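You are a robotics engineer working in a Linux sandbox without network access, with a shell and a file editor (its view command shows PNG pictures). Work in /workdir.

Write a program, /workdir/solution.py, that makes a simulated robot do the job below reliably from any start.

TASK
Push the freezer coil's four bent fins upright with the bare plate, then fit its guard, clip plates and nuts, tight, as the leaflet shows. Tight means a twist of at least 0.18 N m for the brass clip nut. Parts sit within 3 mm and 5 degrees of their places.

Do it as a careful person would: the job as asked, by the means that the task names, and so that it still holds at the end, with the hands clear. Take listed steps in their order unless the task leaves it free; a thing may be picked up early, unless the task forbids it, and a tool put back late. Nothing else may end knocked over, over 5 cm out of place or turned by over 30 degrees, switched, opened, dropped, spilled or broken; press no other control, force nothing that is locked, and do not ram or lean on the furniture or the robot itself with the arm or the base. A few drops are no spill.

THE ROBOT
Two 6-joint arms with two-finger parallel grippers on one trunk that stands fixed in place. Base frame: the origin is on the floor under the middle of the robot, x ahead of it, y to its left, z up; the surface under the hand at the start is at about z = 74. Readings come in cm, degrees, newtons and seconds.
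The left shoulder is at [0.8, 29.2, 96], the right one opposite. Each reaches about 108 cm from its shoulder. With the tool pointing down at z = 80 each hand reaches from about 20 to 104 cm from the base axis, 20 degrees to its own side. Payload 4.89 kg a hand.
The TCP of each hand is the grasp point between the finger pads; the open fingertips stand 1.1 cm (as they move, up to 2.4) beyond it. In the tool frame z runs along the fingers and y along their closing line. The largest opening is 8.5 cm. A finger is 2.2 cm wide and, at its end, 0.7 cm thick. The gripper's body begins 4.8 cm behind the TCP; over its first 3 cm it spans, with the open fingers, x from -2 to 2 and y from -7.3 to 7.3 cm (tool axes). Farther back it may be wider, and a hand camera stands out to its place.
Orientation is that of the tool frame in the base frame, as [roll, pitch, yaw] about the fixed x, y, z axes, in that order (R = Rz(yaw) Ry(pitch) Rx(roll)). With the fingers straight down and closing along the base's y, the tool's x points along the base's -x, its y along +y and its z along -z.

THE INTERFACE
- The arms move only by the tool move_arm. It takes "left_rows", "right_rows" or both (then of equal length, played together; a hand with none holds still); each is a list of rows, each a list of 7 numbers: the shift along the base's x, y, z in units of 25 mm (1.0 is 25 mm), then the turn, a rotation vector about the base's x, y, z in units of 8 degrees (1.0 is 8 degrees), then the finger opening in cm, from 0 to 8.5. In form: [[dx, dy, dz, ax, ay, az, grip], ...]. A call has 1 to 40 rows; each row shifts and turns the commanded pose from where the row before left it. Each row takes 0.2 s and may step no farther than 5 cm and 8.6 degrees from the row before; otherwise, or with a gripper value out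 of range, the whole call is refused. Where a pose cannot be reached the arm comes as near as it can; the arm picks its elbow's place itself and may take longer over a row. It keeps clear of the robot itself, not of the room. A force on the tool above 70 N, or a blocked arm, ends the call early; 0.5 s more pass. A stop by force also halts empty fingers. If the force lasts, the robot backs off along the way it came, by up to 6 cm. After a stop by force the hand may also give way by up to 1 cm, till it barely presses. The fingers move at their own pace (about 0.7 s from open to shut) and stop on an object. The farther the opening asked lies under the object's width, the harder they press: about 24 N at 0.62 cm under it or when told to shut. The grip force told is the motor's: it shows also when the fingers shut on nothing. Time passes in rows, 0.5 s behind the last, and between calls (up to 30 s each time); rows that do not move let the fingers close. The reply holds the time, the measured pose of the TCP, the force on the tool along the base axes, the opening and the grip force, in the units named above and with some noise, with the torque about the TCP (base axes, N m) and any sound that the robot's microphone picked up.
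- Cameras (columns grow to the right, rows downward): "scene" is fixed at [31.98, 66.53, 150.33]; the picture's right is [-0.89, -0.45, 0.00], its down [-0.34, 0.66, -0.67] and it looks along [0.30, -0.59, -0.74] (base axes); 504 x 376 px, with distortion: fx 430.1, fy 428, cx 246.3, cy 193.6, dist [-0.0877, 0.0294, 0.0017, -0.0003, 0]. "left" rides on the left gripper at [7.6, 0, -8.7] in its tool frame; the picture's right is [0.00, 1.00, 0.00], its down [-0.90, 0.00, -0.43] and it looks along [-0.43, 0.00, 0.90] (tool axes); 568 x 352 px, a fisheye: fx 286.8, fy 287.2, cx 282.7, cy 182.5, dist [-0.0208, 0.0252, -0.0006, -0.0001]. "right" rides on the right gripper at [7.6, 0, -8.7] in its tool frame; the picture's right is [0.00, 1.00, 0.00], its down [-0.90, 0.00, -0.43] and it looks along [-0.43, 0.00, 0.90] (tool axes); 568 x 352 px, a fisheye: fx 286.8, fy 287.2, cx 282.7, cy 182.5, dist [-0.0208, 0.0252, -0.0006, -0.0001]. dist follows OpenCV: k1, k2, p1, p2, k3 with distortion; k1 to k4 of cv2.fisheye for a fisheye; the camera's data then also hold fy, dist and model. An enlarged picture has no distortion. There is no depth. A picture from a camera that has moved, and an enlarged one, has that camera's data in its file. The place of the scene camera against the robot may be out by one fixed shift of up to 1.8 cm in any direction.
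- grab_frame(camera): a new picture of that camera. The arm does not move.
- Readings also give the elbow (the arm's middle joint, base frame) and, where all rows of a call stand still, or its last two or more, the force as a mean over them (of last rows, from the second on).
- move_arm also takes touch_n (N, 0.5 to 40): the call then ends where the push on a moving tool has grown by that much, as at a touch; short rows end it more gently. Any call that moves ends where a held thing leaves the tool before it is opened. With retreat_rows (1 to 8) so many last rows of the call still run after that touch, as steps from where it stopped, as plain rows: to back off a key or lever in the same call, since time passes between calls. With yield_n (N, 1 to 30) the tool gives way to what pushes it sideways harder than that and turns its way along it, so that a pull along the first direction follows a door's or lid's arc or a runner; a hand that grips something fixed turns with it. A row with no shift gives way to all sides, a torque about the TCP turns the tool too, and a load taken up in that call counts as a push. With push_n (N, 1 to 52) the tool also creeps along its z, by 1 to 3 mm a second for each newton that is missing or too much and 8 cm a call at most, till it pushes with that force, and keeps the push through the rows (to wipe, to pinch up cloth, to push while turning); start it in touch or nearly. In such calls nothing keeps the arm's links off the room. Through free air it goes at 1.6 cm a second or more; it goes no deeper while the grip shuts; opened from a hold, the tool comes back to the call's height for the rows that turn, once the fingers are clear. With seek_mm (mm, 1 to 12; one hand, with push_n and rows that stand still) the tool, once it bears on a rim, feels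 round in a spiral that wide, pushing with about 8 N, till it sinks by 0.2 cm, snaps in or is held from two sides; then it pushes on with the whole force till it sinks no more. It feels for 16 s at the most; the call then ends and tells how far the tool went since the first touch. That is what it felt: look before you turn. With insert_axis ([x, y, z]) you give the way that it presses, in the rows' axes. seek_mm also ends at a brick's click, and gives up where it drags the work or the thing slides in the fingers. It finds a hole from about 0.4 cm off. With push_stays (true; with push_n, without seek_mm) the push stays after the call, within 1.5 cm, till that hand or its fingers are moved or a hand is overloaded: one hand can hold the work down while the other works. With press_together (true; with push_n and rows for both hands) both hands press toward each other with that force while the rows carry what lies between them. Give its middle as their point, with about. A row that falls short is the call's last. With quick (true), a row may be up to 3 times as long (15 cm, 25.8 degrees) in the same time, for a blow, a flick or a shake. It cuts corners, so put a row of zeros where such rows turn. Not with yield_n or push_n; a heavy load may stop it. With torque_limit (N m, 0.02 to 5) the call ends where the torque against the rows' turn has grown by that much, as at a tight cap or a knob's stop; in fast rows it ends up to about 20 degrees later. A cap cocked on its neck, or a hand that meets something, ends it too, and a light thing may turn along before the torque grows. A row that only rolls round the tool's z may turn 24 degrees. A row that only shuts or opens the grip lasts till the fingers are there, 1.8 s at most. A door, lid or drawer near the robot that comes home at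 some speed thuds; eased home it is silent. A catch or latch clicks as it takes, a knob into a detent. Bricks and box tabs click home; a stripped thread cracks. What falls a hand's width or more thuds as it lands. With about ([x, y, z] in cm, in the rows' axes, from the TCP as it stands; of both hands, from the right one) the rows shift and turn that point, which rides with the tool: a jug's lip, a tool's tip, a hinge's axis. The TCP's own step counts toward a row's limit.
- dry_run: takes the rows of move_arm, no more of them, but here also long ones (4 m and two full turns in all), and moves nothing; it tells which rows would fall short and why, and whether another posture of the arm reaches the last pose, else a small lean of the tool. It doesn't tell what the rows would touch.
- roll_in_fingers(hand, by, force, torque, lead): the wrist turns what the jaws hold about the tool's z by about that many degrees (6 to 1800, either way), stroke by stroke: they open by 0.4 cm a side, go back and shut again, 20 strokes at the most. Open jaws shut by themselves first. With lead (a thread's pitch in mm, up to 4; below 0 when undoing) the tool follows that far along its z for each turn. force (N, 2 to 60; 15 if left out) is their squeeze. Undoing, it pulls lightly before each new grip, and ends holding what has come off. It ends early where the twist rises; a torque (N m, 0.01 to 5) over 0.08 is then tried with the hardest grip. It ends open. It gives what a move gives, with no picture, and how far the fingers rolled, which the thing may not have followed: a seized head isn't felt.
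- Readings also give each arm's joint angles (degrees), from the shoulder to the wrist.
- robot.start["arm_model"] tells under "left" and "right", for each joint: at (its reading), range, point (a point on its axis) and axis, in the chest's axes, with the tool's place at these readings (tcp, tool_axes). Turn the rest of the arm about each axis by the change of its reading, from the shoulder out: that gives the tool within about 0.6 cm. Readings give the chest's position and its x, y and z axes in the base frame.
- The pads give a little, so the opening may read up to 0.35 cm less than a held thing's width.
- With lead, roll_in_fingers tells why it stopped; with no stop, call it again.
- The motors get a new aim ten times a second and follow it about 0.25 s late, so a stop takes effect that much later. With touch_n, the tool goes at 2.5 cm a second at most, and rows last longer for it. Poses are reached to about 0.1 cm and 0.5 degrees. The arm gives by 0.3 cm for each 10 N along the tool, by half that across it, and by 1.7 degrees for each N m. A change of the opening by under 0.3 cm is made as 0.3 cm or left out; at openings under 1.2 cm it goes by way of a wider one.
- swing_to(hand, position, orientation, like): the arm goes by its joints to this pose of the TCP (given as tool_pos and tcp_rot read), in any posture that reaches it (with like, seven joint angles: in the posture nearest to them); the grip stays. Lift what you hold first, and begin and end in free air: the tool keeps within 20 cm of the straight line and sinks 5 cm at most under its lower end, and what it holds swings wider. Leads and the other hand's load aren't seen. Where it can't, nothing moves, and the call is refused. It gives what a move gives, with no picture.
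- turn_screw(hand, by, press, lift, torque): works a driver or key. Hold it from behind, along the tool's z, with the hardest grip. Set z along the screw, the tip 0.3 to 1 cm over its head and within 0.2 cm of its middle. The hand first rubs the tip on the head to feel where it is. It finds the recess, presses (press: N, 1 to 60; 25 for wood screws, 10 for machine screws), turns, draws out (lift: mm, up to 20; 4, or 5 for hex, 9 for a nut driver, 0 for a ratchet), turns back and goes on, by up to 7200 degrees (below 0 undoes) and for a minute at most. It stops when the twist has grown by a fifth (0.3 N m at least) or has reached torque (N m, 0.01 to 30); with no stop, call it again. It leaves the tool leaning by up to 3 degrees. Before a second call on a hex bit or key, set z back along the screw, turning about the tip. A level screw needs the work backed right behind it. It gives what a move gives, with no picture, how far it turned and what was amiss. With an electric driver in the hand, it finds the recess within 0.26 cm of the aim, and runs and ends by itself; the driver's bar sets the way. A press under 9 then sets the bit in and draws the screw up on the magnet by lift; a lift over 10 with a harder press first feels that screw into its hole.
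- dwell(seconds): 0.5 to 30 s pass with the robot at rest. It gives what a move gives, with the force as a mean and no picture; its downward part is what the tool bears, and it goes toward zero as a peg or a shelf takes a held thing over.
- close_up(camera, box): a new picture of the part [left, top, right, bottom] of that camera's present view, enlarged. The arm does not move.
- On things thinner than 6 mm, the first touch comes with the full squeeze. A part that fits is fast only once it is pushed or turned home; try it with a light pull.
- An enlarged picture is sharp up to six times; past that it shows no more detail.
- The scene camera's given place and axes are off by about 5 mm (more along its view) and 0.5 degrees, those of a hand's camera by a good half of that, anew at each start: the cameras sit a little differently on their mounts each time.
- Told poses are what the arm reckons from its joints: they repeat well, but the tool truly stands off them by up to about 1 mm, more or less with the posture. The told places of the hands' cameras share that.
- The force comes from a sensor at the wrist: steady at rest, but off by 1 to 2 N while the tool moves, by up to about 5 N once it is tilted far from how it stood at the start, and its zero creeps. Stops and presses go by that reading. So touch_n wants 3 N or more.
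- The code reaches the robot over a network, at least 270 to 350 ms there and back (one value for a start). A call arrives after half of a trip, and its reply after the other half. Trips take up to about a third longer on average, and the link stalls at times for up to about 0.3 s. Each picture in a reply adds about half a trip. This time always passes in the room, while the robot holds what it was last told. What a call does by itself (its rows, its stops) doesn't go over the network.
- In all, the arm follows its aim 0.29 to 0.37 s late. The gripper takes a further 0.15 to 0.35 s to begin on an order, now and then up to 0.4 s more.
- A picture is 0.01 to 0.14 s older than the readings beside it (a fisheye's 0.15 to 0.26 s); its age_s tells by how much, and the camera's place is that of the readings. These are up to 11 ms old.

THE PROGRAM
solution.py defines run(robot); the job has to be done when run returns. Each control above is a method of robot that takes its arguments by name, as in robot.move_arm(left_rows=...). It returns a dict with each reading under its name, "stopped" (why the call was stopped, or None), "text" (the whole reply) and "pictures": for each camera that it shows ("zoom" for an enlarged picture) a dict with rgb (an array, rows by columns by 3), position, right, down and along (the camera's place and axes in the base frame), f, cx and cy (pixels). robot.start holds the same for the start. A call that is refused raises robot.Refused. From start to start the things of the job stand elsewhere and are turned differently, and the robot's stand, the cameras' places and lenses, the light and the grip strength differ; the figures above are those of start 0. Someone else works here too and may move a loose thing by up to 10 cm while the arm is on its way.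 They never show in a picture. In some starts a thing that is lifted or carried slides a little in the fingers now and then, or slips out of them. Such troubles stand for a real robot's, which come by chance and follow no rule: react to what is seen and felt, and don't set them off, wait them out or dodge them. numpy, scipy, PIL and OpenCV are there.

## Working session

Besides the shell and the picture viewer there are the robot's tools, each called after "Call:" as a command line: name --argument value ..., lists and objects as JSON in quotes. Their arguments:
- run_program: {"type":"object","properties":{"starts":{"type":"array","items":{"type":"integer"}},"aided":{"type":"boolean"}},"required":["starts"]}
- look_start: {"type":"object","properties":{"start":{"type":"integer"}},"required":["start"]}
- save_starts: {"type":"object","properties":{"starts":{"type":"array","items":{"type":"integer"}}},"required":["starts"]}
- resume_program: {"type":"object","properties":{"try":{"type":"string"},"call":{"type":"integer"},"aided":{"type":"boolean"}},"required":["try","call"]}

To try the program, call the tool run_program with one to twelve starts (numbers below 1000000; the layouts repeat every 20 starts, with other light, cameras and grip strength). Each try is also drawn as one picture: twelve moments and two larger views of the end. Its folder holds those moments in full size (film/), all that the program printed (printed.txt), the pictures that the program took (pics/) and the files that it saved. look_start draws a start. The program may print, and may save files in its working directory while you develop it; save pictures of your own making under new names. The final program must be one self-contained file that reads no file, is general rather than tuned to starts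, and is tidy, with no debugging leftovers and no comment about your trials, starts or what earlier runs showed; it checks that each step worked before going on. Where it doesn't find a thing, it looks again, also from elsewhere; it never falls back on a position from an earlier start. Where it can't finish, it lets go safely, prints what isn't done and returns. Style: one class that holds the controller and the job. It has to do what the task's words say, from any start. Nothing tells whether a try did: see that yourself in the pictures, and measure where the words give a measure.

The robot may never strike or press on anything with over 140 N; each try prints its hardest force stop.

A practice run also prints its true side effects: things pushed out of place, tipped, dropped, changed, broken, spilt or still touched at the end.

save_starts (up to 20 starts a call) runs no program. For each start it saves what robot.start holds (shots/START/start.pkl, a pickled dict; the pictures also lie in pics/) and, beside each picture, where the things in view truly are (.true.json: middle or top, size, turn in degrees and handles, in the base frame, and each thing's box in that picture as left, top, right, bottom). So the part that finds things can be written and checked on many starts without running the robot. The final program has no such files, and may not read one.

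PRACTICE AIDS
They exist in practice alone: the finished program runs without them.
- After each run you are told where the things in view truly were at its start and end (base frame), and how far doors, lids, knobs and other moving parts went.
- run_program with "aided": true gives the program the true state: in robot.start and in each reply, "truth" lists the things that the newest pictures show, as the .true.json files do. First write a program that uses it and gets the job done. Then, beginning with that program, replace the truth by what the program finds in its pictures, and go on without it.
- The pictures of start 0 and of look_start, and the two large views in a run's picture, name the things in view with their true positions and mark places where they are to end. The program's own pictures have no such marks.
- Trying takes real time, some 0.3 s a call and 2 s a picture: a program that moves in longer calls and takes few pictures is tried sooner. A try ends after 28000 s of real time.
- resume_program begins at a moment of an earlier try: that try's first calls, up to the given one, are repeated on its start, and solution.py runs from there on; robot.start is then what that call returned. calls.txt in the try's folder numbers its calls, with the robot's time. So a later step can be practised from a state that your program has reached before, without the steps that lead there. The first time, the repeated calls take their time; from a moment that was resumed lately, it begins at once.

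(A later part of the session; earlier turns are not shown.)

```bash
cd /workdir && cmp solution.py /tmp/final_043.py && echo same && wc -l solution.py && ls dev && diff -r dev /tmp/dev_bak6 | head -200
```

```text
same
1343 solution.py
ba.py
base.py
build.sh
final.py
hook.py
lg.sh
mont.py
off.py
p1_head.py
p2_motion.py
p3_vision.py
p4_coil.py
p5_fins.py
p6_parts.py
p7_nuts.py
p8_job.py
pc.py
pm.py
truth.py
vis.py
diff -r dev/p1_head.py /tmp/dev_bak6/p1_head.py
182c182
<                     *[[(2.75, s * 2.21, 0.1), (3.5, s * 2.18, 0.48), (8.65, s * 2.18, 0.48)] for s in (1, -1)],
---
>                     *[[(2.75, s * 2.21, 0.1), (3.5, s * 2.21, 0.48), (8.7, s * 2.21, 0.48)] for s in (1, -1)],
184,185c184
<                     *[[(x, -2, z), (x, 2, z)] for x, z in ((2.78, 0.1), (8.65, 0.48), (9.2, 0.1))],
<                     ring(0.4, 0.1, 6), piece=0.7),
---
>                     *[[(x, -2, 0.6), (x, 2, 0.6)] for x in (3.7, 8.5)], ring(0.4, 0.1, 6), piece=0.7),
diff -r dev/p3_vision.py /tmp/dev_bak6/p3_vision.py
239c239
<         """The poses at resting heights that lay one of a part's long edges along an edge in space."""
---
>         """The poses above the bench that lay one of a part's long edges along an edge in space."""
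248,249c248,249
<         lowest = (poses[:, 2, :3] @ part.outline[:, :3].T).min(1) + poses[:, 2, 3] - FLANGE_HEIGHT
<         return poses[(poses[:, 2, 2] >= np.cos(np.radians(part.steepest))) & (lowest > BENCH_TOP - 0.5) & (lowest < 3)]
---
>         lowest = (poses[:, 2, :3] @ part.outline[:, :3].T).min(1) + poses[:, 2, 3]
>         return poses[(poses[:, 2, 2] >= np.cos(np.radians(part.steepest))) & (lowest > FLANGE_HEIGHT + BENCH_TOP - 0.5)]
281,283c281
<             apart = all(directed_hausdorff(places[0], other)[0] > 3.5 for other in places[1:])
<             # What lies deep in something else, like a drawing on the leaflet, is not a loose part.
<             if score > 0.55 and apart and self.overlap(part.hand, [places[0].mean(0)], 0) < 1.5:
---
>             if score > 0.55 and all(directed_hausdorff(places[0], other)[0] > 3.5 for other in places[1:]):
diff -r dev/p5_fins.py /tmp/dev_bak6/p5_fins.py
49c49
<             self.set_down(place, [(0, 3), (0, 2.5)], 5.0)
---
>             self.set_down(place, (3, 2.5), 5.0)
diff -r dev/p6_parts.py /tmp/dev_bak6/p6_parts.py
64,65c64,65
<     def set_down(self, place, stops, opening):
<         """Carries the held part to a place by some stops (ahead, above), sighting it on the way, and sets it down."""
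---
>     def set_down(self, place, heights, opening):
>         """Carries the held part over a place, sights it at falling heights, and sets it down."""
67,69c67,68
<         first, *later = (frame(ahead, 0, above) @ place for ahead, above in stops)
<         self.travel(part.hand, first @ inv(self.held), 88.5)
<         for stop in later:
---
>         self.travel(part.hand, frame(z=heights[0]) @ place @ inv(self.held), 88.5)
>         for height in heights[1:]:
71c70
<             self.go(part.hand, stop @ inv(self.held), 4)
---
>             self.go(part.hand, frame(z=height) @ place @ inv(self.held), 4)
82,83c81,82
<         for yaw, pitch in ((0, -10), (70, 8), (-70, 8)):
<             views.append(self.visit(part.hand, corners(seat, part.outline), distance, yaw, pitch, 12, 90))
---
>         for yaw in (0, 70, -70):
>             views.append(self.visit(part.hand, corners(seat, part.outline), distance, yaw, -10, 12, 90))
94c93
<         self.set_down(seat, [(0, 2.2), (0, 1.3), (0, 1.1)], GUARD.opening)
---
>         self.set_down(seat, (2.2, 1.3, 1.1), GUARD.opening)
109,110c108
<         # Short of its place, the plate's end shows against the board and hides the flange's edge.
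<         self.set_down(place, [(-1.4, 2.4), (-1.2, 2.0), (0, 1.7)], 4.9)
---
>         self.set_down(place, (2.4, 1.7, 1.5), 4.9)
```

```bash
cd /workdir && cat /tmp/h9.py; cat dev/off.py; cat dev/final.py
```

```text
exec(open('/workdir/dev/off.py').read())
import re,ast
from multiprocessing import Pool
C=[]
for f in sorted(glob.glob('runs/0[1-3]*/log.txt')):
    for name,k in (('clip',7),('guard',2),('bare',3)):
        for l in [l for l in open(f) if 'LOCATE '+name in l][:k]: a,b=re.findall(r'\[[^]]*\]',l)[:2]; C.append((f.split('/')[1],ast.literal_eval(a),np.array(ast.literal_eval(b)),name,int(l.split()[-2])))
exec(compile(src.replace("if score > 0.55 and apart and self.overlap(part.hand, [places[0].mean(0)], 0) < 1.5:","if apart and self.overlap(part.hand, [places[0].mean(0)], 0) < 1.5 and not self.sc.append(score) and score > 0.55:"),'c','exec'))
def one(c):
    V=[loadview(c[0],n) for n in c[1]]; F=fitter(V[0]); F.coil[V[0]['hand']]=V[0]['coil']; F.log=lambda *a: 0; F.sc=[]
    return F.locate({'clip':CLIP,'guard':GUARD,'bare':BARE_PLATE}[c[3]],V,c[2]),F.sc
if __name__=='__main__':
    with Pool() as p: X=p.map(one,C,1)
    for n in ('clip','guard','bare'):
        s=np.sort(np.concatenate([x[1] for c,x in zip(C,X) if c[3]==n])); print(n,(s>.55).sum(),'best rejected',s[s<=.55][-6:],'worst kept',s[s>.55][:6])
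    for c,x in zip(C,X):
        if len(x[0])!=c[4]: print(c[0],c[1],c[3],c[4],np.array(x[1][:3]))
import sys,os; sys.path.insert(0,'/workdir/dev'); os.chdir('/workdir')
import glob,pickle,time
src=''.join(open(f).read() for f in sorted(glob.glob('/workdir/dev/p[0-9]_*.py')))
exec(compile(src,'core','exec'))
from truth import things,start
from mont import mont
np.set_printoptions(precision=2,suppress=True,linewidth=170)
class Fake:
    def __init__(s,st): s.start=st
def startview(F,st,h):
    p=st['pictures'][h];f=250.;c=np.array([360,200.])
    K=np.array([[p['f'],0,p['cx']],[0,p['fy'],p['cy']],[0,0,1]])
    m=cv2.fisheye.initUndistortRectifyMap(K,np.array(p['dist']),np.eye(3),np.array([[f,0,c[0]],[0,f,c[1]],[0,0,1]]),(720,380),cv2.CV_32FC1)
    cam=np.eye(4);cam[:3]=np.column_stack([p[k] for k in('right','down','along','position')]);cam[:3,:3]=Rotation.from_matrix(cam[:3,:3]).as_matrix()
    return dict(hand=h,tool=F.tool(h),opening=8.5,camera=cam,rgb=cv2.remap(p['rgb'],*m,cv2.INTER_LINEAR,borderMode=cv2.BORDER_REPLICATE).astype(np.float32),f=f,centre=c)
def overlay(F,view,model,pose,scale=1,im=None,col=(255,0,255),gamma=1):
    if im is None: im=cv2.resize((255*(view['rgb']/255)**gamma).astype(np.uint8),None,fx=scale,fy=scale,interpolation=cv2.INTER_CUBIC)
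    a,b=(((F.project(view,carry(pose,e))[0]+.5)*scale-.5) for e in(model[:,:3],model[:,3:6]))
    v=F.visible(view,carry(pose,(model[:,:3]+model[:,3:6])/2))
    for p,q,k in zip(a,b,v):
        if k and max(abs(p).max(),abs(q).max())<1e4: cv2.line(im,tuple(((p*.8+q*.2)*16).astype(int)),tuple(((q*.8+p*.2)*16).astype(int)),col,1,cv2.LINE_AA,4)
    return im
def loadview(d,n):
    v=pickle.load(open(f'/workdir/runs/{d}/v{n:03d}.pkl','rb')); v['rgb']=cv2.imdecode(v['rgb'],1).astype(np.float32); return v
def fitter(v=None):
    F=CoilFitter(Fake(start(0)))
    if v is not None: F.mount[v['hand']]=v['mount']
    return F
def fits(d,n):
    out=[]
    try:
        f=open(f'/workdir/runs/{d}/f{n:03d}.pkl','rb')
        while True: out.append(pickle.load(f))
    except (EOFError,FileNotFoundError): return out
def show(items,cols=3,out='/tmp/a.png',scale=1,over=True,gamma=1):
    ims=[]
    for d,n in items:
        v=loadview(d,n);F=fitter(v);im=(255*(v['rgb']/255)**gamma).astype(np.uint8)
        if over:
            last={}
            for name,m,P in fits(d,n): last[name]=(m,P)
            for m,P in last.values(): im=overlay(F,v,m,P,im=im)
        ims.append(im)
    mont(ims,out,cols,scale,[f'{d} {n}' for d,n in items])
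def rect(v,plane,half,cell,gamma=1,grid=1):
    im=fitter(v).plan_view(v,plane,half,cell)[0]; im=(255*(im/255)**gamma).astype(np.uint8).copy()
    if grid:
        xs=np.arange(-(half[0]//grid)*grid,half[0],grid);ys=np.arange(-(half[1]//grid)*grid,half[1],grid)
        for a in xs:
            x=int(round((a+half[0])/cell)); cv2.putText(im,f'{a:g}',(x+1,10),0,.33,(255,0,0))
            for b in ys: cv2.drawMarker(im,(x,int(round((b+half[1])/cell))),(255,0,0),0,3)
        for b in ys: cv2.putText(im,f'{b:g}',(0,int(round((b+half[1])/cell))-1),0,.33,(255,0,0))
    return im
import glob,re,ast,subprocess
src=''.join(open(f).read() for f in sorted(glob.glob('/workdir/dev/p[0-9]_*.py')))
src=''.join(l for l in src.splitlines(True) if 'self.log(' not in l)
for a,b in (('        short = self.lower("right", over(0.6), 0.6)','        self.lower("right", over(0.6), 0.6)'),
            ('(place, _) = choice = min(','(place, _) = min(')):
    assert src.count(a)==1,a
    src=src.replace(a,b)
open('/workdir/solution.py','w').write(src)
tree=ast.parse(src)
print('lines',src.count('\n'),'longest',max(map(len,src.splitlines())),'over 120:',[i+1 for i,l in enumerate(src.splitlines()) if len(l)>120])
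words=re.findall(r'[A-Za-z_]\w*',src)
names={n.name for n in ast.walk(tree) if isinstance(n,(ast.FunctionDef,ast.ClassDef))}|{t.id for n in tree.body if isinstance(n,ast.Assign) for t in n.targets}|{(a.asname or a.name) for n in tree.body if isinstance(n,(ast.Import,ast.ImportFrom)) for a in n.names}
print('unused',[n for n in names if words.count(n)<2])
for f in ast.walk(tree):
    if isinstance(f,ast.FunctionDef):
        st={n.id for n in ast.walk(f) if isinstance(n,ast.Name) and isinstance(n.ctx,ast.Store)}|{a.arg for a in f.args.args}
        ld={n.id for n in ast.walk(f) if isinstance(n,ast.Name) and isinstance(n.ctx,ast.Load)}
        if st-ld-{'_','self'}: print(f.name,st-ld-{'_','self'})
```

```bash
cd /workdir && cat dev/p1_head.py dev/p2_motion.py
```

```text
"""Straightens a freezer coil's fins, then fits its guard, clip plates and nuts.

Lengths are in cm and angles in degrees. Poses are 4 x 4 matrices. Things are found by
matching their outlines in the pictures of the hand cameras.
"""
from contextlib import suppress
from itertools import product, takewhile
from types import SimpleNamespace

import cv2
import numpy as np
from numpy.linalg import inv, norm
from scipy.ndimage import gaussian_filter1d
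from scipy.optimize import least_squares
from scipy.spatial.distance import directed_hausdorff
from scipy.spatial.transform import Rotation


def frame(x=0.0, y=0.0, z=0.0, yaw=0.0, pitch=0.0, roll=0.0):
    pose = np.eye(4)
    pose[:3, :3] = Rotation.from_euler("xyz", [roll, pitch, yaw], degrees=True).as_matrix()
    pose[:3, 3] = x, y, z
    return pose


def nudge(step):
    """The pose made of a shift and a rotation vector."""
    pose = np.eye(4)
    pose[:3, :3] = cv2.Rodrigues(np.radians(step[3:6]))[0]
    pose[:3, 3] = step[:3]
    return pose


def carry(pose, points):
    return np.asarray(points, float) @ pose[:3, :3].T + pose[:3, 3]


def turn_of(pose):
    return Rotation.from_matrix(pose[:3, :3]).as_rotvec(degrees=True)


def yaw_of(pose):
    return np.degrees(np.arctan2(-pose[0, 1], pose[1, 1]))


def tilt_of(pose):
    return np.degrees(np.arccos(np.clip(pose[2, 2], -1, 1)))


def wrap(angle):
    return (angle + 180) % 360 - 180


def outline(*paths, piece=1.0, wire=0.0):
    """Short pieces along paths, a row each: start, end, and the wire's width (0 for an edge)."""
    rows = []
    for path in paths:
        for start, end in zip(path, path[1:]):
            count = max(1, round(norm(np.subtract(end, start)) / piece))
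            stops = np.linspace(start, end, count + 1)
            rows += [[*a, *b, wire] for a, b in zip(stops, stops[1:])]
    return np.array(rows)


def rectangle(x, y):
    return [(-x, -y, 0), (x, -y, 0), (x, y, 0), (-x, y, 0), (-x, -y, 0)]


def ring(radius, z, sides=24):
    angles = np.linspace(0, 2 * np.pi, sides + 1)
    return [(radius * np.cos(a), radius * np.sin(a), z) for a in angles]


def frame_along(edge):
    """The pose in the middle of an edge whose x runs along it."""
    x, y, z = np.subtract(edge[1], edge[0])
    return frame(*np.mean(edge, 0), np.degrees(np.arctan2(y, x)), np.degrees(np.arctan2(-z, np.hypot(x, y))))


def fingertip_hold(lean, turn):
    """A hold from above that leans about the closing line, the fingers' lowest corners at the origin."""
    return frame(pitch=lean) @ frame(-1.1 * np.sign(lean), 0, 2.22, turn) @ DOWN


def nut_hold(lean):
    """A hold on a nut's head that leans from its axis; from the collar's side the fingertips stop short of its top."""
    hold = frame(z=0.3, pitch=lean) @ frame(z=1.45) @ DOWN
    return frame(z=(0.5 - carry(hold, FINGERTIPS)[:, 2].max()) * (abs(lean) > 100)) @ hold


def release_pose(place, hold):
    """The tool pose for letting a part go at a place, with the fingertips above the guard's wires."""
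    tips = carry(place @ hold, FINGERTIPS)[:, 2].min()
    return frame(z=max(0, place[2, 3] + 0.35 - tips)) @ place @ hold


def corners(pose, model, margin=1.0):
    """Points round an outline, to frame it in a picture."""
    ends = model[:, :6].reshape(-1, 3)
    return carry(pose, list(product(*np.linspace(ends.min(0) - margin, ends.max(0) + margin, 3).T)))


def sample(image, pixels):
    flat = pixels.reshape(-1, pixels.shape[-2], 2).astype(np.float32)
    values = [cv2.remap(image, rows, None, cv2.INTER_LINEAR, borderMode=cv2.BORDER_REPLICATE)
              for rows in np.array_split(flat, 1 + len(flat) // 30000)]
    return np.vstack(values).reshape(*pixels.shape[:-1], -1)


DOWN = np.diag([-1.0, 1.0, -1.0, 1.0])
CAMERA = np.array([7.6, 0.0, -8.7])
FINGERTIPS = [(-1.1, 0, 2.22), (1.1, 0, 2.22)]
SEARCH_DISTANCE = 38.0
SIDES = {"left": 1, "right": -1}
OTHER = {"left": "right", "right": "left"}
ARM_BASES = {"left": np.array([6.0, 42.0, 96.0]), "right": np.array([6.0, -42.0, 96.0])}
ARM_REACH = 81.2

# Balls (x, y, z, radius) round the hand, in the tool frame; a finger's y counts from its pad.
FINGER_BALLS = np.array([(x, 0.35, z, 0.5) for x in (-0.75, 0, 0.75) for z in (2.1, 1.2)]
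                        + [(x, 0.65, z, 0.85) for x in (-0.5, 0.5) for z in (0, -1.2)]
                        + [(x, y, z, 1.1) for x in (-1.1, 1.1)
                           for y, z in ((1.6, -2.2), (2.7, -2.6), (3.2, -4.1), (3.7, -5.7), (4.2, -7.3))])
BODY_BALLS = np.array([(0, y, z, 2.7) for y in (-2.4, 0, 2.4) for z in (-6.6, -9)]
                      + [(0, 0, z, 4.6) for z in (-13, -17, -21)]
                      + [(-4.2, 0, -10, 3), (5, 0, -11, 2.5), (8.1, 0, -9.9, 3)])

# The coil's frame lies in the top of its flanges, x along the fins and away from the robot.
FLANGE_HEIGHT = 81.9
FIN_TOP = -0.35
BOARD_TOP = -7.03
BOARD_EDGES = -17, 12
BENCH_TOP = -7.9
FLANGES = outline(*[[(-10.75, s * 8.13, 0), (10.75, s * 8.13, 0), (10.75, s * 15.15, 0),
                     (-10.75, s * 15.15, 0), (-10.75, s * 8.13, 0)] for s in (1, -1)], piece=1.2)
FINS = outline(*[[(-8, y, FIN_TOP), (8, y, FIN_TOP)] for y in (-7, -6, -4, -3, -1, 0, 2, 3, 4, 6, 7)],
               piece=2.7, wire=0.07)
COIL = np.vstack([FLANGES, FINS])
FLAP = outline([(-2.4, 0, FIN_TOP), (2.4, 0, FIN_TOP)], piece=0.6, wire=0.07)
# Each bent flap: its middle along the fin, the fin's place, and the side that it leans to.
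FLAPS = ((-4.45, 5, -1), (4.25, 1, 1), (-3.25, -2, 1), (3.55, -5, -1))
STUDS = (frame(-6.15, 12.41), frame(-6.15, -12.41))
STANDS = (frame(0, -21.5, -4.1), frame(0, -30.5, -4.1))
SLOT = frame(-11.5, -30.5, -3.45)
SLOT_DEPTH = 3.55
HOLDER = outline(rectangle(3.0, 1.4), rectangle(2.11, 0.14), piece=0.5)

# Boxes round what stands on the bench, in the coil's frame: lowest corner, highest corner, weight.
FIXED_BOXES = [(-23, -90, -20, 70, 90, BENCH_TOP, 1),
               (BOARD_EDGES[0], -36, -8, BOARD_EDGES[1], 36, BOARD_TOP, 1),
               (-10.75, -15.15, -8, 10.75, 15.15, 0.4, 1),                              # the coil
               *[(-6.5, y - 0.3, 0, -5.8, y + 0.3, 1.8, 1) for y in (12.4, -12.4)],     # its studs
               *[(-4.45, y - 1, -8, 10.5, y + 1, -3.8, 1) for y in (-21.5, -30.5)],     # the clip plates' stands
               (-14.5, -31.9, -8, -8.5, -29.1, -3.45, 1),                               # the bare plate's holder
               (-22, -75, -8, 24, -42.3, -4, 0.6),                                      # the shirts
               *[(14 + 0.36 * h, y, -8, 40, 29, h - 3.5, weight)                        # the leaflet and its margin
                 for y, weight in ((-19, 1), (-27, 0.1)) for h in range(0, 23, 2)]]
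STANDING_PLATE_BOX = (-13.8, -30.8, -8, -9.2, -29.8, 7.4, 1)
GUARD_TAB_BOX = (-2.3, -0.3, 0, 2.3, 0.3, 2.7, 1)

# A loose part has an outline, some long edges to seek it by, plain points on its faces, holds with a
# cost each, a depth by which the fingers go beyond a hold where they are free to, its doubt in the
# fingers (as in CoilFitter.fit), and lookouts in the coil's frame.

# The guard's frame lies in the middle of its wires, z towards its tab.
GUARD = SimpleNamespace(
    name="guard", hand="left", width=0.4, opening=2.4, depth=0, steepest=50, doubt=(0.2, 0.5, 0.5, 3, 1, 1),
    outline=outline(*[[(x, -9.25, 0), (x, 9.25, 0)] for x in np.linspace(-8.55, 8.55, 7)],
                    *[[(-8.55, y, 0), (8.55, y, 0)] for y in (-9.25, -3.55, 3.55, 9.25)],
                    *[[(-1.2, s * 9.25, 0), (-1.2, s * 13.57, 0), (1.2, s * 13.57, 0), (1.2, s * 9.25, 0)]
                      for s in (1, -1)], piece=1.4, wire=0.28),
    edges=[[(8.55, -9.25, 0), (8.55, 9.25, 0)], [(-8.55, 9.25, 0), (8.55, 9.25, 0)]],
    plain=[],
    holds=[(frame(z=2.9, yaw=turn) @ DOWN, 0) for turn in (90, -90)],
    lookouts=[(0, 31), (0, 12), (0, 46), (-12, 31), (14, 36), (0, -8)])
GUARD_SEAT = frame(z=0.14)

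# A clip plate's frame lies under its hole, x towards its bridge.
CLIP = SimpleNamespace(
    name="clip plate", hand="right", width=4.4, opening=5.6, depth=0.6, steepest=70, doubt=(0.3, 0.1, 0.3, 1, 4, 1),
    outline=outline(*[[(x, s * y, 0.1) for x, y in ((-4.17, 0), (-4.17, 1.61), (-3.78, 2), (2.7, 2))] for s in (1, -1)],
                    *[[(2.75, s * 2.21, 0.1), (3.5, s * 2.18, 0.48), (8.65, s * 2.18, 0.48)] for s in (1, -1)],
                    [(9.3, -2.21, 0.1), (10.2, -2.21, 0.1), (10.2, 2.21, 0.1), (9.3, 2.21, 0.1)],
                    *[[(x, -2, z), (x, 2, z)] for x, z in ((2.78, 0.1), (8.65, 0.48), (9.2, 0.1))],
                    ring(0.4, 0.1, 6), piece=0.7),
    edges=[[(start, s * y, z), (end, s * y, z)]
           for start, end, y, z in ((-3.8, 2.7, 2, 0.1), (3.5, 8.7, 2.2, 0.5)) for s in (1, -1)],
    plain=[(x, y, 0.1 + 0.5 * (x > 3)) for x in (-3.2, -2.2, -1.2, 1.2, 2, 5, 6.2, 7.6) for y in (-1.3, 0, 1.3)],
    holds=[(frame(x + 0.95 * (lean != 0), 0, 0.03) @ fingertip_hold(lean, turn), abs(lean) / 12 + x / 4)
           for x in (3.35, 5.2, 7.0) for lean in (0, -15, 15, -30, 30) for turn in (0, 180)],
    lookouts=[(3, -26), (0, -8), (0, 10), (-12, -22), (5, -40), (-14, 0), (0, 26), (16, -26)])
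CLIP_RESTS = [frame(6, -26, -4.1, turn) @ frame(-3) for turn in (90, -90)]

# The bare plate's frame lies in its tip, z along it; its bridge stands out towards y.
BRIDGE_RISE = 0.38
BLADE_HOLD = frame(0, BRIDGE_RISE, 11.1) @ DOWN
# Its tip is carried so low that it cannot slide all the way out of the fingers.
BLADE_CLEARANCE = 0.9
BLADE_SPOT = frame(-2, 12.6)
BLADE_ROUTE = [frame(x, y, BLADE_CLEARANCE) for x, y in ((-11.5, -21), (-2, -15.8), (-2, 12.6))]
PLATE_RIM = outline([(-2, 0, 7.3), (-2, 0, 0.38), (-1.62, 0, 0), (1.62, 0, 0), (2, 0, 0.38), (2, 0, 7.3)],
                    *[[(s * 2.22, BRIDGE_RISE, 8.5), (s * 2.22, BRIDGE_RISE, 12.7)] for s in (1, -1)],
                    [(-2.22, 0, 13.4), (-2.22, 0, 14.35), (2.22, 0, 14.35), (2.22, 0, 13.4)], piece=0.6)
PLATE_CREASES = outline(*[[(-1.5, y, z), (1.5, y, z)] for y, z in ((0, 7.6), (BRIDGE_RISE, 8.35))], piece=0.6)
BARE_PLATE = SimpleNamespace(
    name="bare plate", hand="right", width=0.2, opening=2.0, depth=0, steepest=180, doubt=(0.1, 0.6, 0.3, 4, 1, 1),
    outline=np.vstack([PLATE_RIM, PLATE_CREASES]),
    edges=[[(s * x, y, start), (s * x, y, end)]
           for start, end, x, y in ((0.4, 7.6, 2, 0), (8.3, 12.8, 2.2, BRIDGE_RISE)) for s in (1, -1)],
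    plain=[(x, BRIDGE_RISE * (z > 8), z) for z in (2.5, 3.5, 4.5, 5.5, 6.5, 9.4, 10.6, 11.8) for x in (-1.2, 0, 1.2)],
    lookouts=[(-8, -26), (-3, -8), (-3, 10), (-3, 26), (-8, -42), (8, -26)])
# The same plate where it has fallen over, to be taken by its edges from either face.
FALLEN_PLATE = SimpleNamespace(**{**vars(BARE_PLATE), "width": 4.15, "opening": 5.6, "depth": 1.4}, holds=[
    (frame(0, y, z, face, -90) @ fingertip_hold(lean, turn), turn / 180 + z / 10)
    for face, y, places in ((-90, 0, (8.6, 11.8)), (90, 0.3, (6.6, 9.5, 13.4))) for z in places
    for lean in (-30, -15, 0, 15, 30, 45, 60) for turn in (0, 180)])
PLATE_RESTS = [frame(-1.5, -4, 0.05, 0, 0, 90), frame(-1.5, -4, 0.45, 180, 0, -90)]

# A nut's frame lies in the middle of its head, z away from its collar.
NUT_FOOT = 1.1
NUT = SimpleNamespace(
    name="nut", hand="right", width=2.7, opening=4.0, depth=0, doubt=(0.3, 0.1, 0.3, 1, 5, 0.01),
    outline=outline(ring(1.25, 0.6), ring(0.335, 0.6, 12), piece=0.3),
    lookouts=[(-15, -4), (-13, -24), (5, -29), (17, -26), (-15, 14), (-2, -8), (-2, 10), (-8, -42), (10, -42), (0, 27)])
NUT_BACK = outline(ring(1.25, -0.6), ring(0.42, -NUT_FOOT, 12), piece=0.3)
NUT_HULL = np.vstack([ring(1.25, 0.6), ring(1.35, 0.5), ring(1.35, -0.5), ring(1.25, -0.6), ring(0.775, -NUT_FOOT)])
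NUT_SEAT = frame(z=0.1 + NUT_FOOT)
NUT_GAP = 0.33  # a nut that is seen higher above its seat than this is not home
# A nut is turned over on the right clip plate's pad; from each of these rests it goes to an earlier one.
NUT_RESTS = [frame(0, -12.41, 0.62 + height, yaw, pitch)
             for height, yaw, pitch in ((NUT_FOOT, 0, 0), (1.35, -90, 90), (1.35, 180, 90), (0.6, 0, 180))]
NUT_TORQUES = (0.3,) * 5 + (0.23,) * 3  # N m; the lower one is for fingers too weak for the higher


class Unfinished(Exception):
    """A step that could not be done."""


class CoilFitter:
    def __init__(self, robot):
        self.robot = robot
        self.state = dict(robot.start)
        self.lens = {hand: robot.start["pictures"][hand] for hand in SIDES}
        self.aim = {hand: self.tool(hand) for hand in SIDES}
        self.grip = {hand: 8.5 for hand in SIDES}
        self.mount = {hand: np.eye(4) for hand in SIDES}
        self.coil = {}           # the coil's pose, as each arm reckons it
        self.bias = {}           # how a single view from above differs from that
        self.cast = np.zeros(3)  # the right camera's colour cast
        self.boxes = set(FIXED_BOXES)
        self.part = None         # the part in the fingers,
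        self.held = None         # its pose in the tool frame,
        self.origin = None       # and where it was taken from
        self.lost = []           # where a part last left the fingers, in the coil's frame
        self.missed = []         # grasps that did not work
        self.bent = list(FLAPS)
        self.tight = set()
    # ---- Moving

    def tool(self, hand):
        roll, pitch, yaw = self.state[hand + "_tcp_rot"]
        return frame(*self.state[hand + "_tool_pos"], yaw, pitch, roll)

    def opening(self, hand):
        return self.state[hand + "_opening"]

    def play(self, hand, rows, **options):
        """Plays rows and keeps track of the commanded pose. Returns why they stopped, if they did."""
        aim = self.aim[hand]
        for first in range(0, len(rows), 40):
            batch = [[float(value) for value in row] for row in rows[first:first + 40]]
            self.state = self.robot.move_arm(**{hand + "_rows": batch}, **options)
            for row in np.array(batch):
                aim[:3, 3] += 2.5 * row[:3]
                aim[:3, :3] = nudge(8 * row)[:3, :3] @ aim[:3, :3]
            if self.state["stopped"]:
                break
        tool = self.tool(hand)
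        if self.state["stopped"] or norm(tool[:3, 3] - aim[:3, 3]) > 0.12:
            aim[:3, 3] = tool[:3, 3]
        else:
            aim[:3, 3] += 0.2 * (tool[:3, 3] - aim[:3, 3])
        if norm(turn_of(inv(aim) @ tool)) > 0.7:
            aim[:3, :3] = tool[:3, :3]
        if "left the tool" in (self.state["stopped"] or ""):
            raise Unfinished("a part slipped out of the fingers")
        return self.state["stopped"]

    def wrist(self, hand, pose):
        """The arm's heading at a tool pose, and points along its wrist from the hand to the forearm."""
        centre = carry(pose, (0, 0, -24.2))
        x, y, _ = centre - ARM_BASES[hand]
        heading = np.arctan2(y, x) + SIDES[hand] * np.arcsin(min(1, 13.4 / np.hypot(x, y)))
        across = np.array([-np.sin(heading), np.cos(heading), 0])
        ahead = np.cross(pose[:3, 2], across)
        corner = centre - 10 * ahead / norm(ahead)
        return np.degrees(heading), np.array([centre, *[corner + SIDES[hand] * k * across for k in (0, 6.7, 13.4)]])

    def wrist_yaw(self, hand, pose):
        """The arm's heading at a tool pose, and how far the hand is turned from it."""
        heading = self.wrist(hand, pose)[0]
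        return heading, wrap(yaw_of(pose) - heading)

    def overreach(self, hand, pose):
        return max(0, norm(self.wrist(hand, pose)[1][-1] - ARM_BASES[hand]) - ARM_REACH)

    def cramp(self, hand, pose):
        """How much farther ahead a pose has to lie for the arm to clear the trunk and the other arm."""
        x, y, z = self.wrist(hand, pose)[1][0]
        circles = ((ARM_BASES[hand], np.interp(z, (102, 124), (28, 21))), (ARM_BASES[OTHER[hand]], 33))
        limits = [base[0] + np.sqrt(max(0, radius ** 2 - (y - base[1]) ** 2)) for base, radius in circles]
        return max(x, 25, *limits) - x

    def within_reach(self, hand, pose):
        """A pose, shifted as far as it is out of reach or too near the robot."""
        inward = (ARM_BASES[hand] - pose[:3, 3]) * [1, 1, 0]
        for _ in range(60):
            if self.overreach(hand, pose):
                pose = frame(*0.5 * inward / norm(inward)) @ pose
        return frame(self.cramp(hand, pose)) @ pose

    def overlap(self, hand, centres, radii):
        """How deep the deepest of some balls lies in what stands on the bench."""
        boxes = np.array(list(self.boxes))
        points = carry(inv(self.coil[hand]), centres)[:, None]
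        outside = np.maximum(boxes[:, :3] - points, points - boxes[:, 3:6])
        gaps = norm(np.maximum(outside, 0), axis=2) + np.minimum(outside.max(2), 0)
        return max(0, ((np.reshape(radii, (-1, 1)) - gaps) * boxes[:, 6]).max())

    def crowding(self, hand, pose, opening):
        """How deep the hand, the wrist and a held part would lie in what stands on the bench."""
        finger = FINGER_BALLS + [0, opening / 2, 0, 0]
        balls = np.vstack([finger, finger * [1, -1, 1, 1], BODY_BALLS])
        if self.part and self.part.hand == hand:
            balls = np.vstack([balls, np.insert(carry(self.held, self.part.outline[:, :3]), 3, 0.35, axis=1)])
        return self.overlap(hand, np.vstack([carry(pose, balls[:, :3]), self.wrist(hand, pose)[1]]),
                            np.r_[balls[:, 3], [7.0] * 4])

    def awkwardness(self, hand, pose, opening):
        """A cost for coming to a pose along the fingers: crowding, reach, lean, twist and earlier misses."""
        way = [pose @ frame(z=-back) for back in (0, 2, 4)]
        blocked = max(self.crowding(hand, step, opening) + self.overreach(hand, step) + self.cramp(hand, step) / 4
                      for step in way)
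        lean = 180 - tilt_of(pose)
        twist = abs(self.wrist_yaw(hand, pose)[1])
        misses = sum(1 + (abs(np.diag(inv(pose) @ grasp)).min() > 0.97)
                     for grasp in self.missed if norm((pose - grasp)[:3, 3]) < 1.5)
        return 10 * blocked + (lean / 45) ** 4 + lean / 90 + twist / 900 + max(0, twist - 160) + misses

    def way(self, hand, start, goal, stride):
        """Poses along the straight way between two; it turns by the side that unwinds the wrist."""
        shift = goal[:3, 3] - start[:3, 3]
        swing = sum(self.wrist_yaw(hand, goal)) - sum(self.wrist_yaw(hand, start))
        tilt = turn_of(inv(frame(yaw=swing) @ start) @ goal)
        count = int(np.ceil(max(norm(shift) / stride, (abs(swing) + norm(tilt)) / 7.5, 1e-3)))
        poses = []
        for share in np.linspace(0, 1, count + 1):
            poses.append(frame(yaw=swing * share) @ start @ nudge(np.r_[0, 0, 0, tilt * share]))
            poses[-1][:3, 3] = start[:3, 3] + share * shift
        return poses

    def rows_to(self, hand, goal, speed):
        way = self.way(hand, self.aim[hand], goal, 0.2 * speed)
        return [[*(b - a)[:3, 3] / 2.5, *turn_of(b @ inv(a)) / 8, self.grip[hand]] for a, b in zip(way, way[1:])]

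    def rest(self, hand, count=2):
        return [[0, 0, 0, 0, 0, 0, self.grip[hand]]] * count

    def move(self, hand, goal, speed=15.0, **options):
        return self.play(hand, self.rows_to(hand, goal, speed) + self.rest(hand), **options)

    def shift(self, hand, step, speed=8.0, **options):
        return self.move(hand, frame(*step) @ self.aim[hand], speed, **options)

    def go(self, hand, goal, speed=15.0, slack=1.0):
        """A move through free air that has to arrive."""
        stopped = self.move(hand, goal, speed)
        if stopped or norm(self.tool(hand)[:3, 3] - goal[:3, 3]) > slack:
            raise Unfinished(f"the {hand} hand did not arrive ({stopped or 'out of reach'})")

    def travel(self, hand, goal, height=0.0, slack=1.0):
        """Goes up to a height that clears what stands on the bench, across, and down."""
        start = self.aim[hand].copy()
        if norm(goal - start) < 0.1:
            return
        height = max(height, goal[2, 3], start[2, 3])
        for height in np.arange(height, height + 17, 2):
            up, over = (self.within_reach(hand, frame(z=height - pose[2, 3]) @ pose) for pose in (start, goal))
            if hand not in self.coil or not any(self.crowding(hand, pose, self.grip[hand])
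                                                for pose in self.way(hand, up, over, 2.0)):
                break
        for pose in (up, over, goal):
            if norm(pose - self.aim[hand]) > 0.05:
                self.go(hand, pose, slack=slack)

    def lower(self, hand, goal, beyond=0.3, speed=1.0):
        """Goes to a pose and a little beyond it, till it touches. Returns how far short it stopped."""
        heading = (goal - self.aim[hand])[:3, 3]
        heading /= norm(heading)
        self.move(hand, frame(*beyond * heading) @ goal, speed, touch_n=3.5)
        return heading @ (goal - self.tool(hand))[:3, 3]

    def park(self, hand):
        middle = next(iter(self.coil.values()))[1, 3] if self.coil else 0.0
        self.travel(hand, frame(40, middle + SIDES[hand] * 48, 110) @ DOWN, 105, 10)

    # ---- Gripping

    def set_grip(self, hand, opening):
        if self.grip[hand] != opening:
            self.grip[hand] = opening
            self.play(hand, self.rest(hand, 5))

    def holding(self):
        return self.part is not None and self.opening(self.part.hand) > self.grip[self.part.hand] + 0.08

    def approach(self, hand, grasp, back, opening, height=95.0):
        """Goes to some way short of a grasp, unless the hand has no room there."""
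        if self.crowding(hand, grasp @ frame(z=-1), opening) > 1.2:
            raise Unfinished("a part lies where the fingers cannot get at it")
        self.travel(hand, grasp @ frame(z=-back), height)

    def pick(self, part, pose, grasp):
        """Goes on along the fingers to a grasp, grips a part, and lifts it a little."""
        hand = part.hand
        self.missed.append(grasp)
        self.set_grip(hand, part.opening)
        if self.lower(hand, grasp, part.depth, 1.5) > 0.4:
            raise Unfinished(f"the fingers met something on their way to the {part.name}")
        if self.state["stopped"]:
            self.move(hand, self.aim[hand] @ frame(z=-0.1), 1.0)
        self.set_grip(hand, max(0.0, part.width - 0.7))
        self.part, self.held, self.origin = part, inv(self.tool(hand)) @ pose, pose
        if not self.holding() or abs(self.opening(hand) - part.width) > 0.4:
            raise Unfinished(f"the fingers missed the {part.name}")
        self.missed.pop()
        self.shift(hand, (0, 0, 2.5), 3)

    def release(self, hand, opening, back=4.0):
        """Opens the fingers and draws them back."""
        self.set_grip(hand, opening)
        self.part, self.lost = None, [(inv(self.coil[hand]) @ self.tool(hand))[:2, 3]]
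        self.move(hand, self.aim[hand] @ frame(z=-back), 5)

    def let_go(self, hand):
        """Sets down what the hand may hold where it was taken from, opens, and goes up."""
        with suppress(Unfinished):
            if self.holding() and norm((self.tool(hand) @ self.held - self.origin)[:3, 3]) > 0.3:
                self.travel(hand, frame(z=4) @ self.origin @ inv(self.held))
        with suppress(Unfinished):
            if self.holding():
                self.shift(hand, (0, 0, -18), 2.5, touch_n=3.5)
        if self.part:
            self.release(hand, min(8.5, self.opening(hand) + 1.4))
        self.move(hand, self.within_reach(hand, frame(z=4) @ self.aim[hand] @ frame(z=-3)), 5)
```

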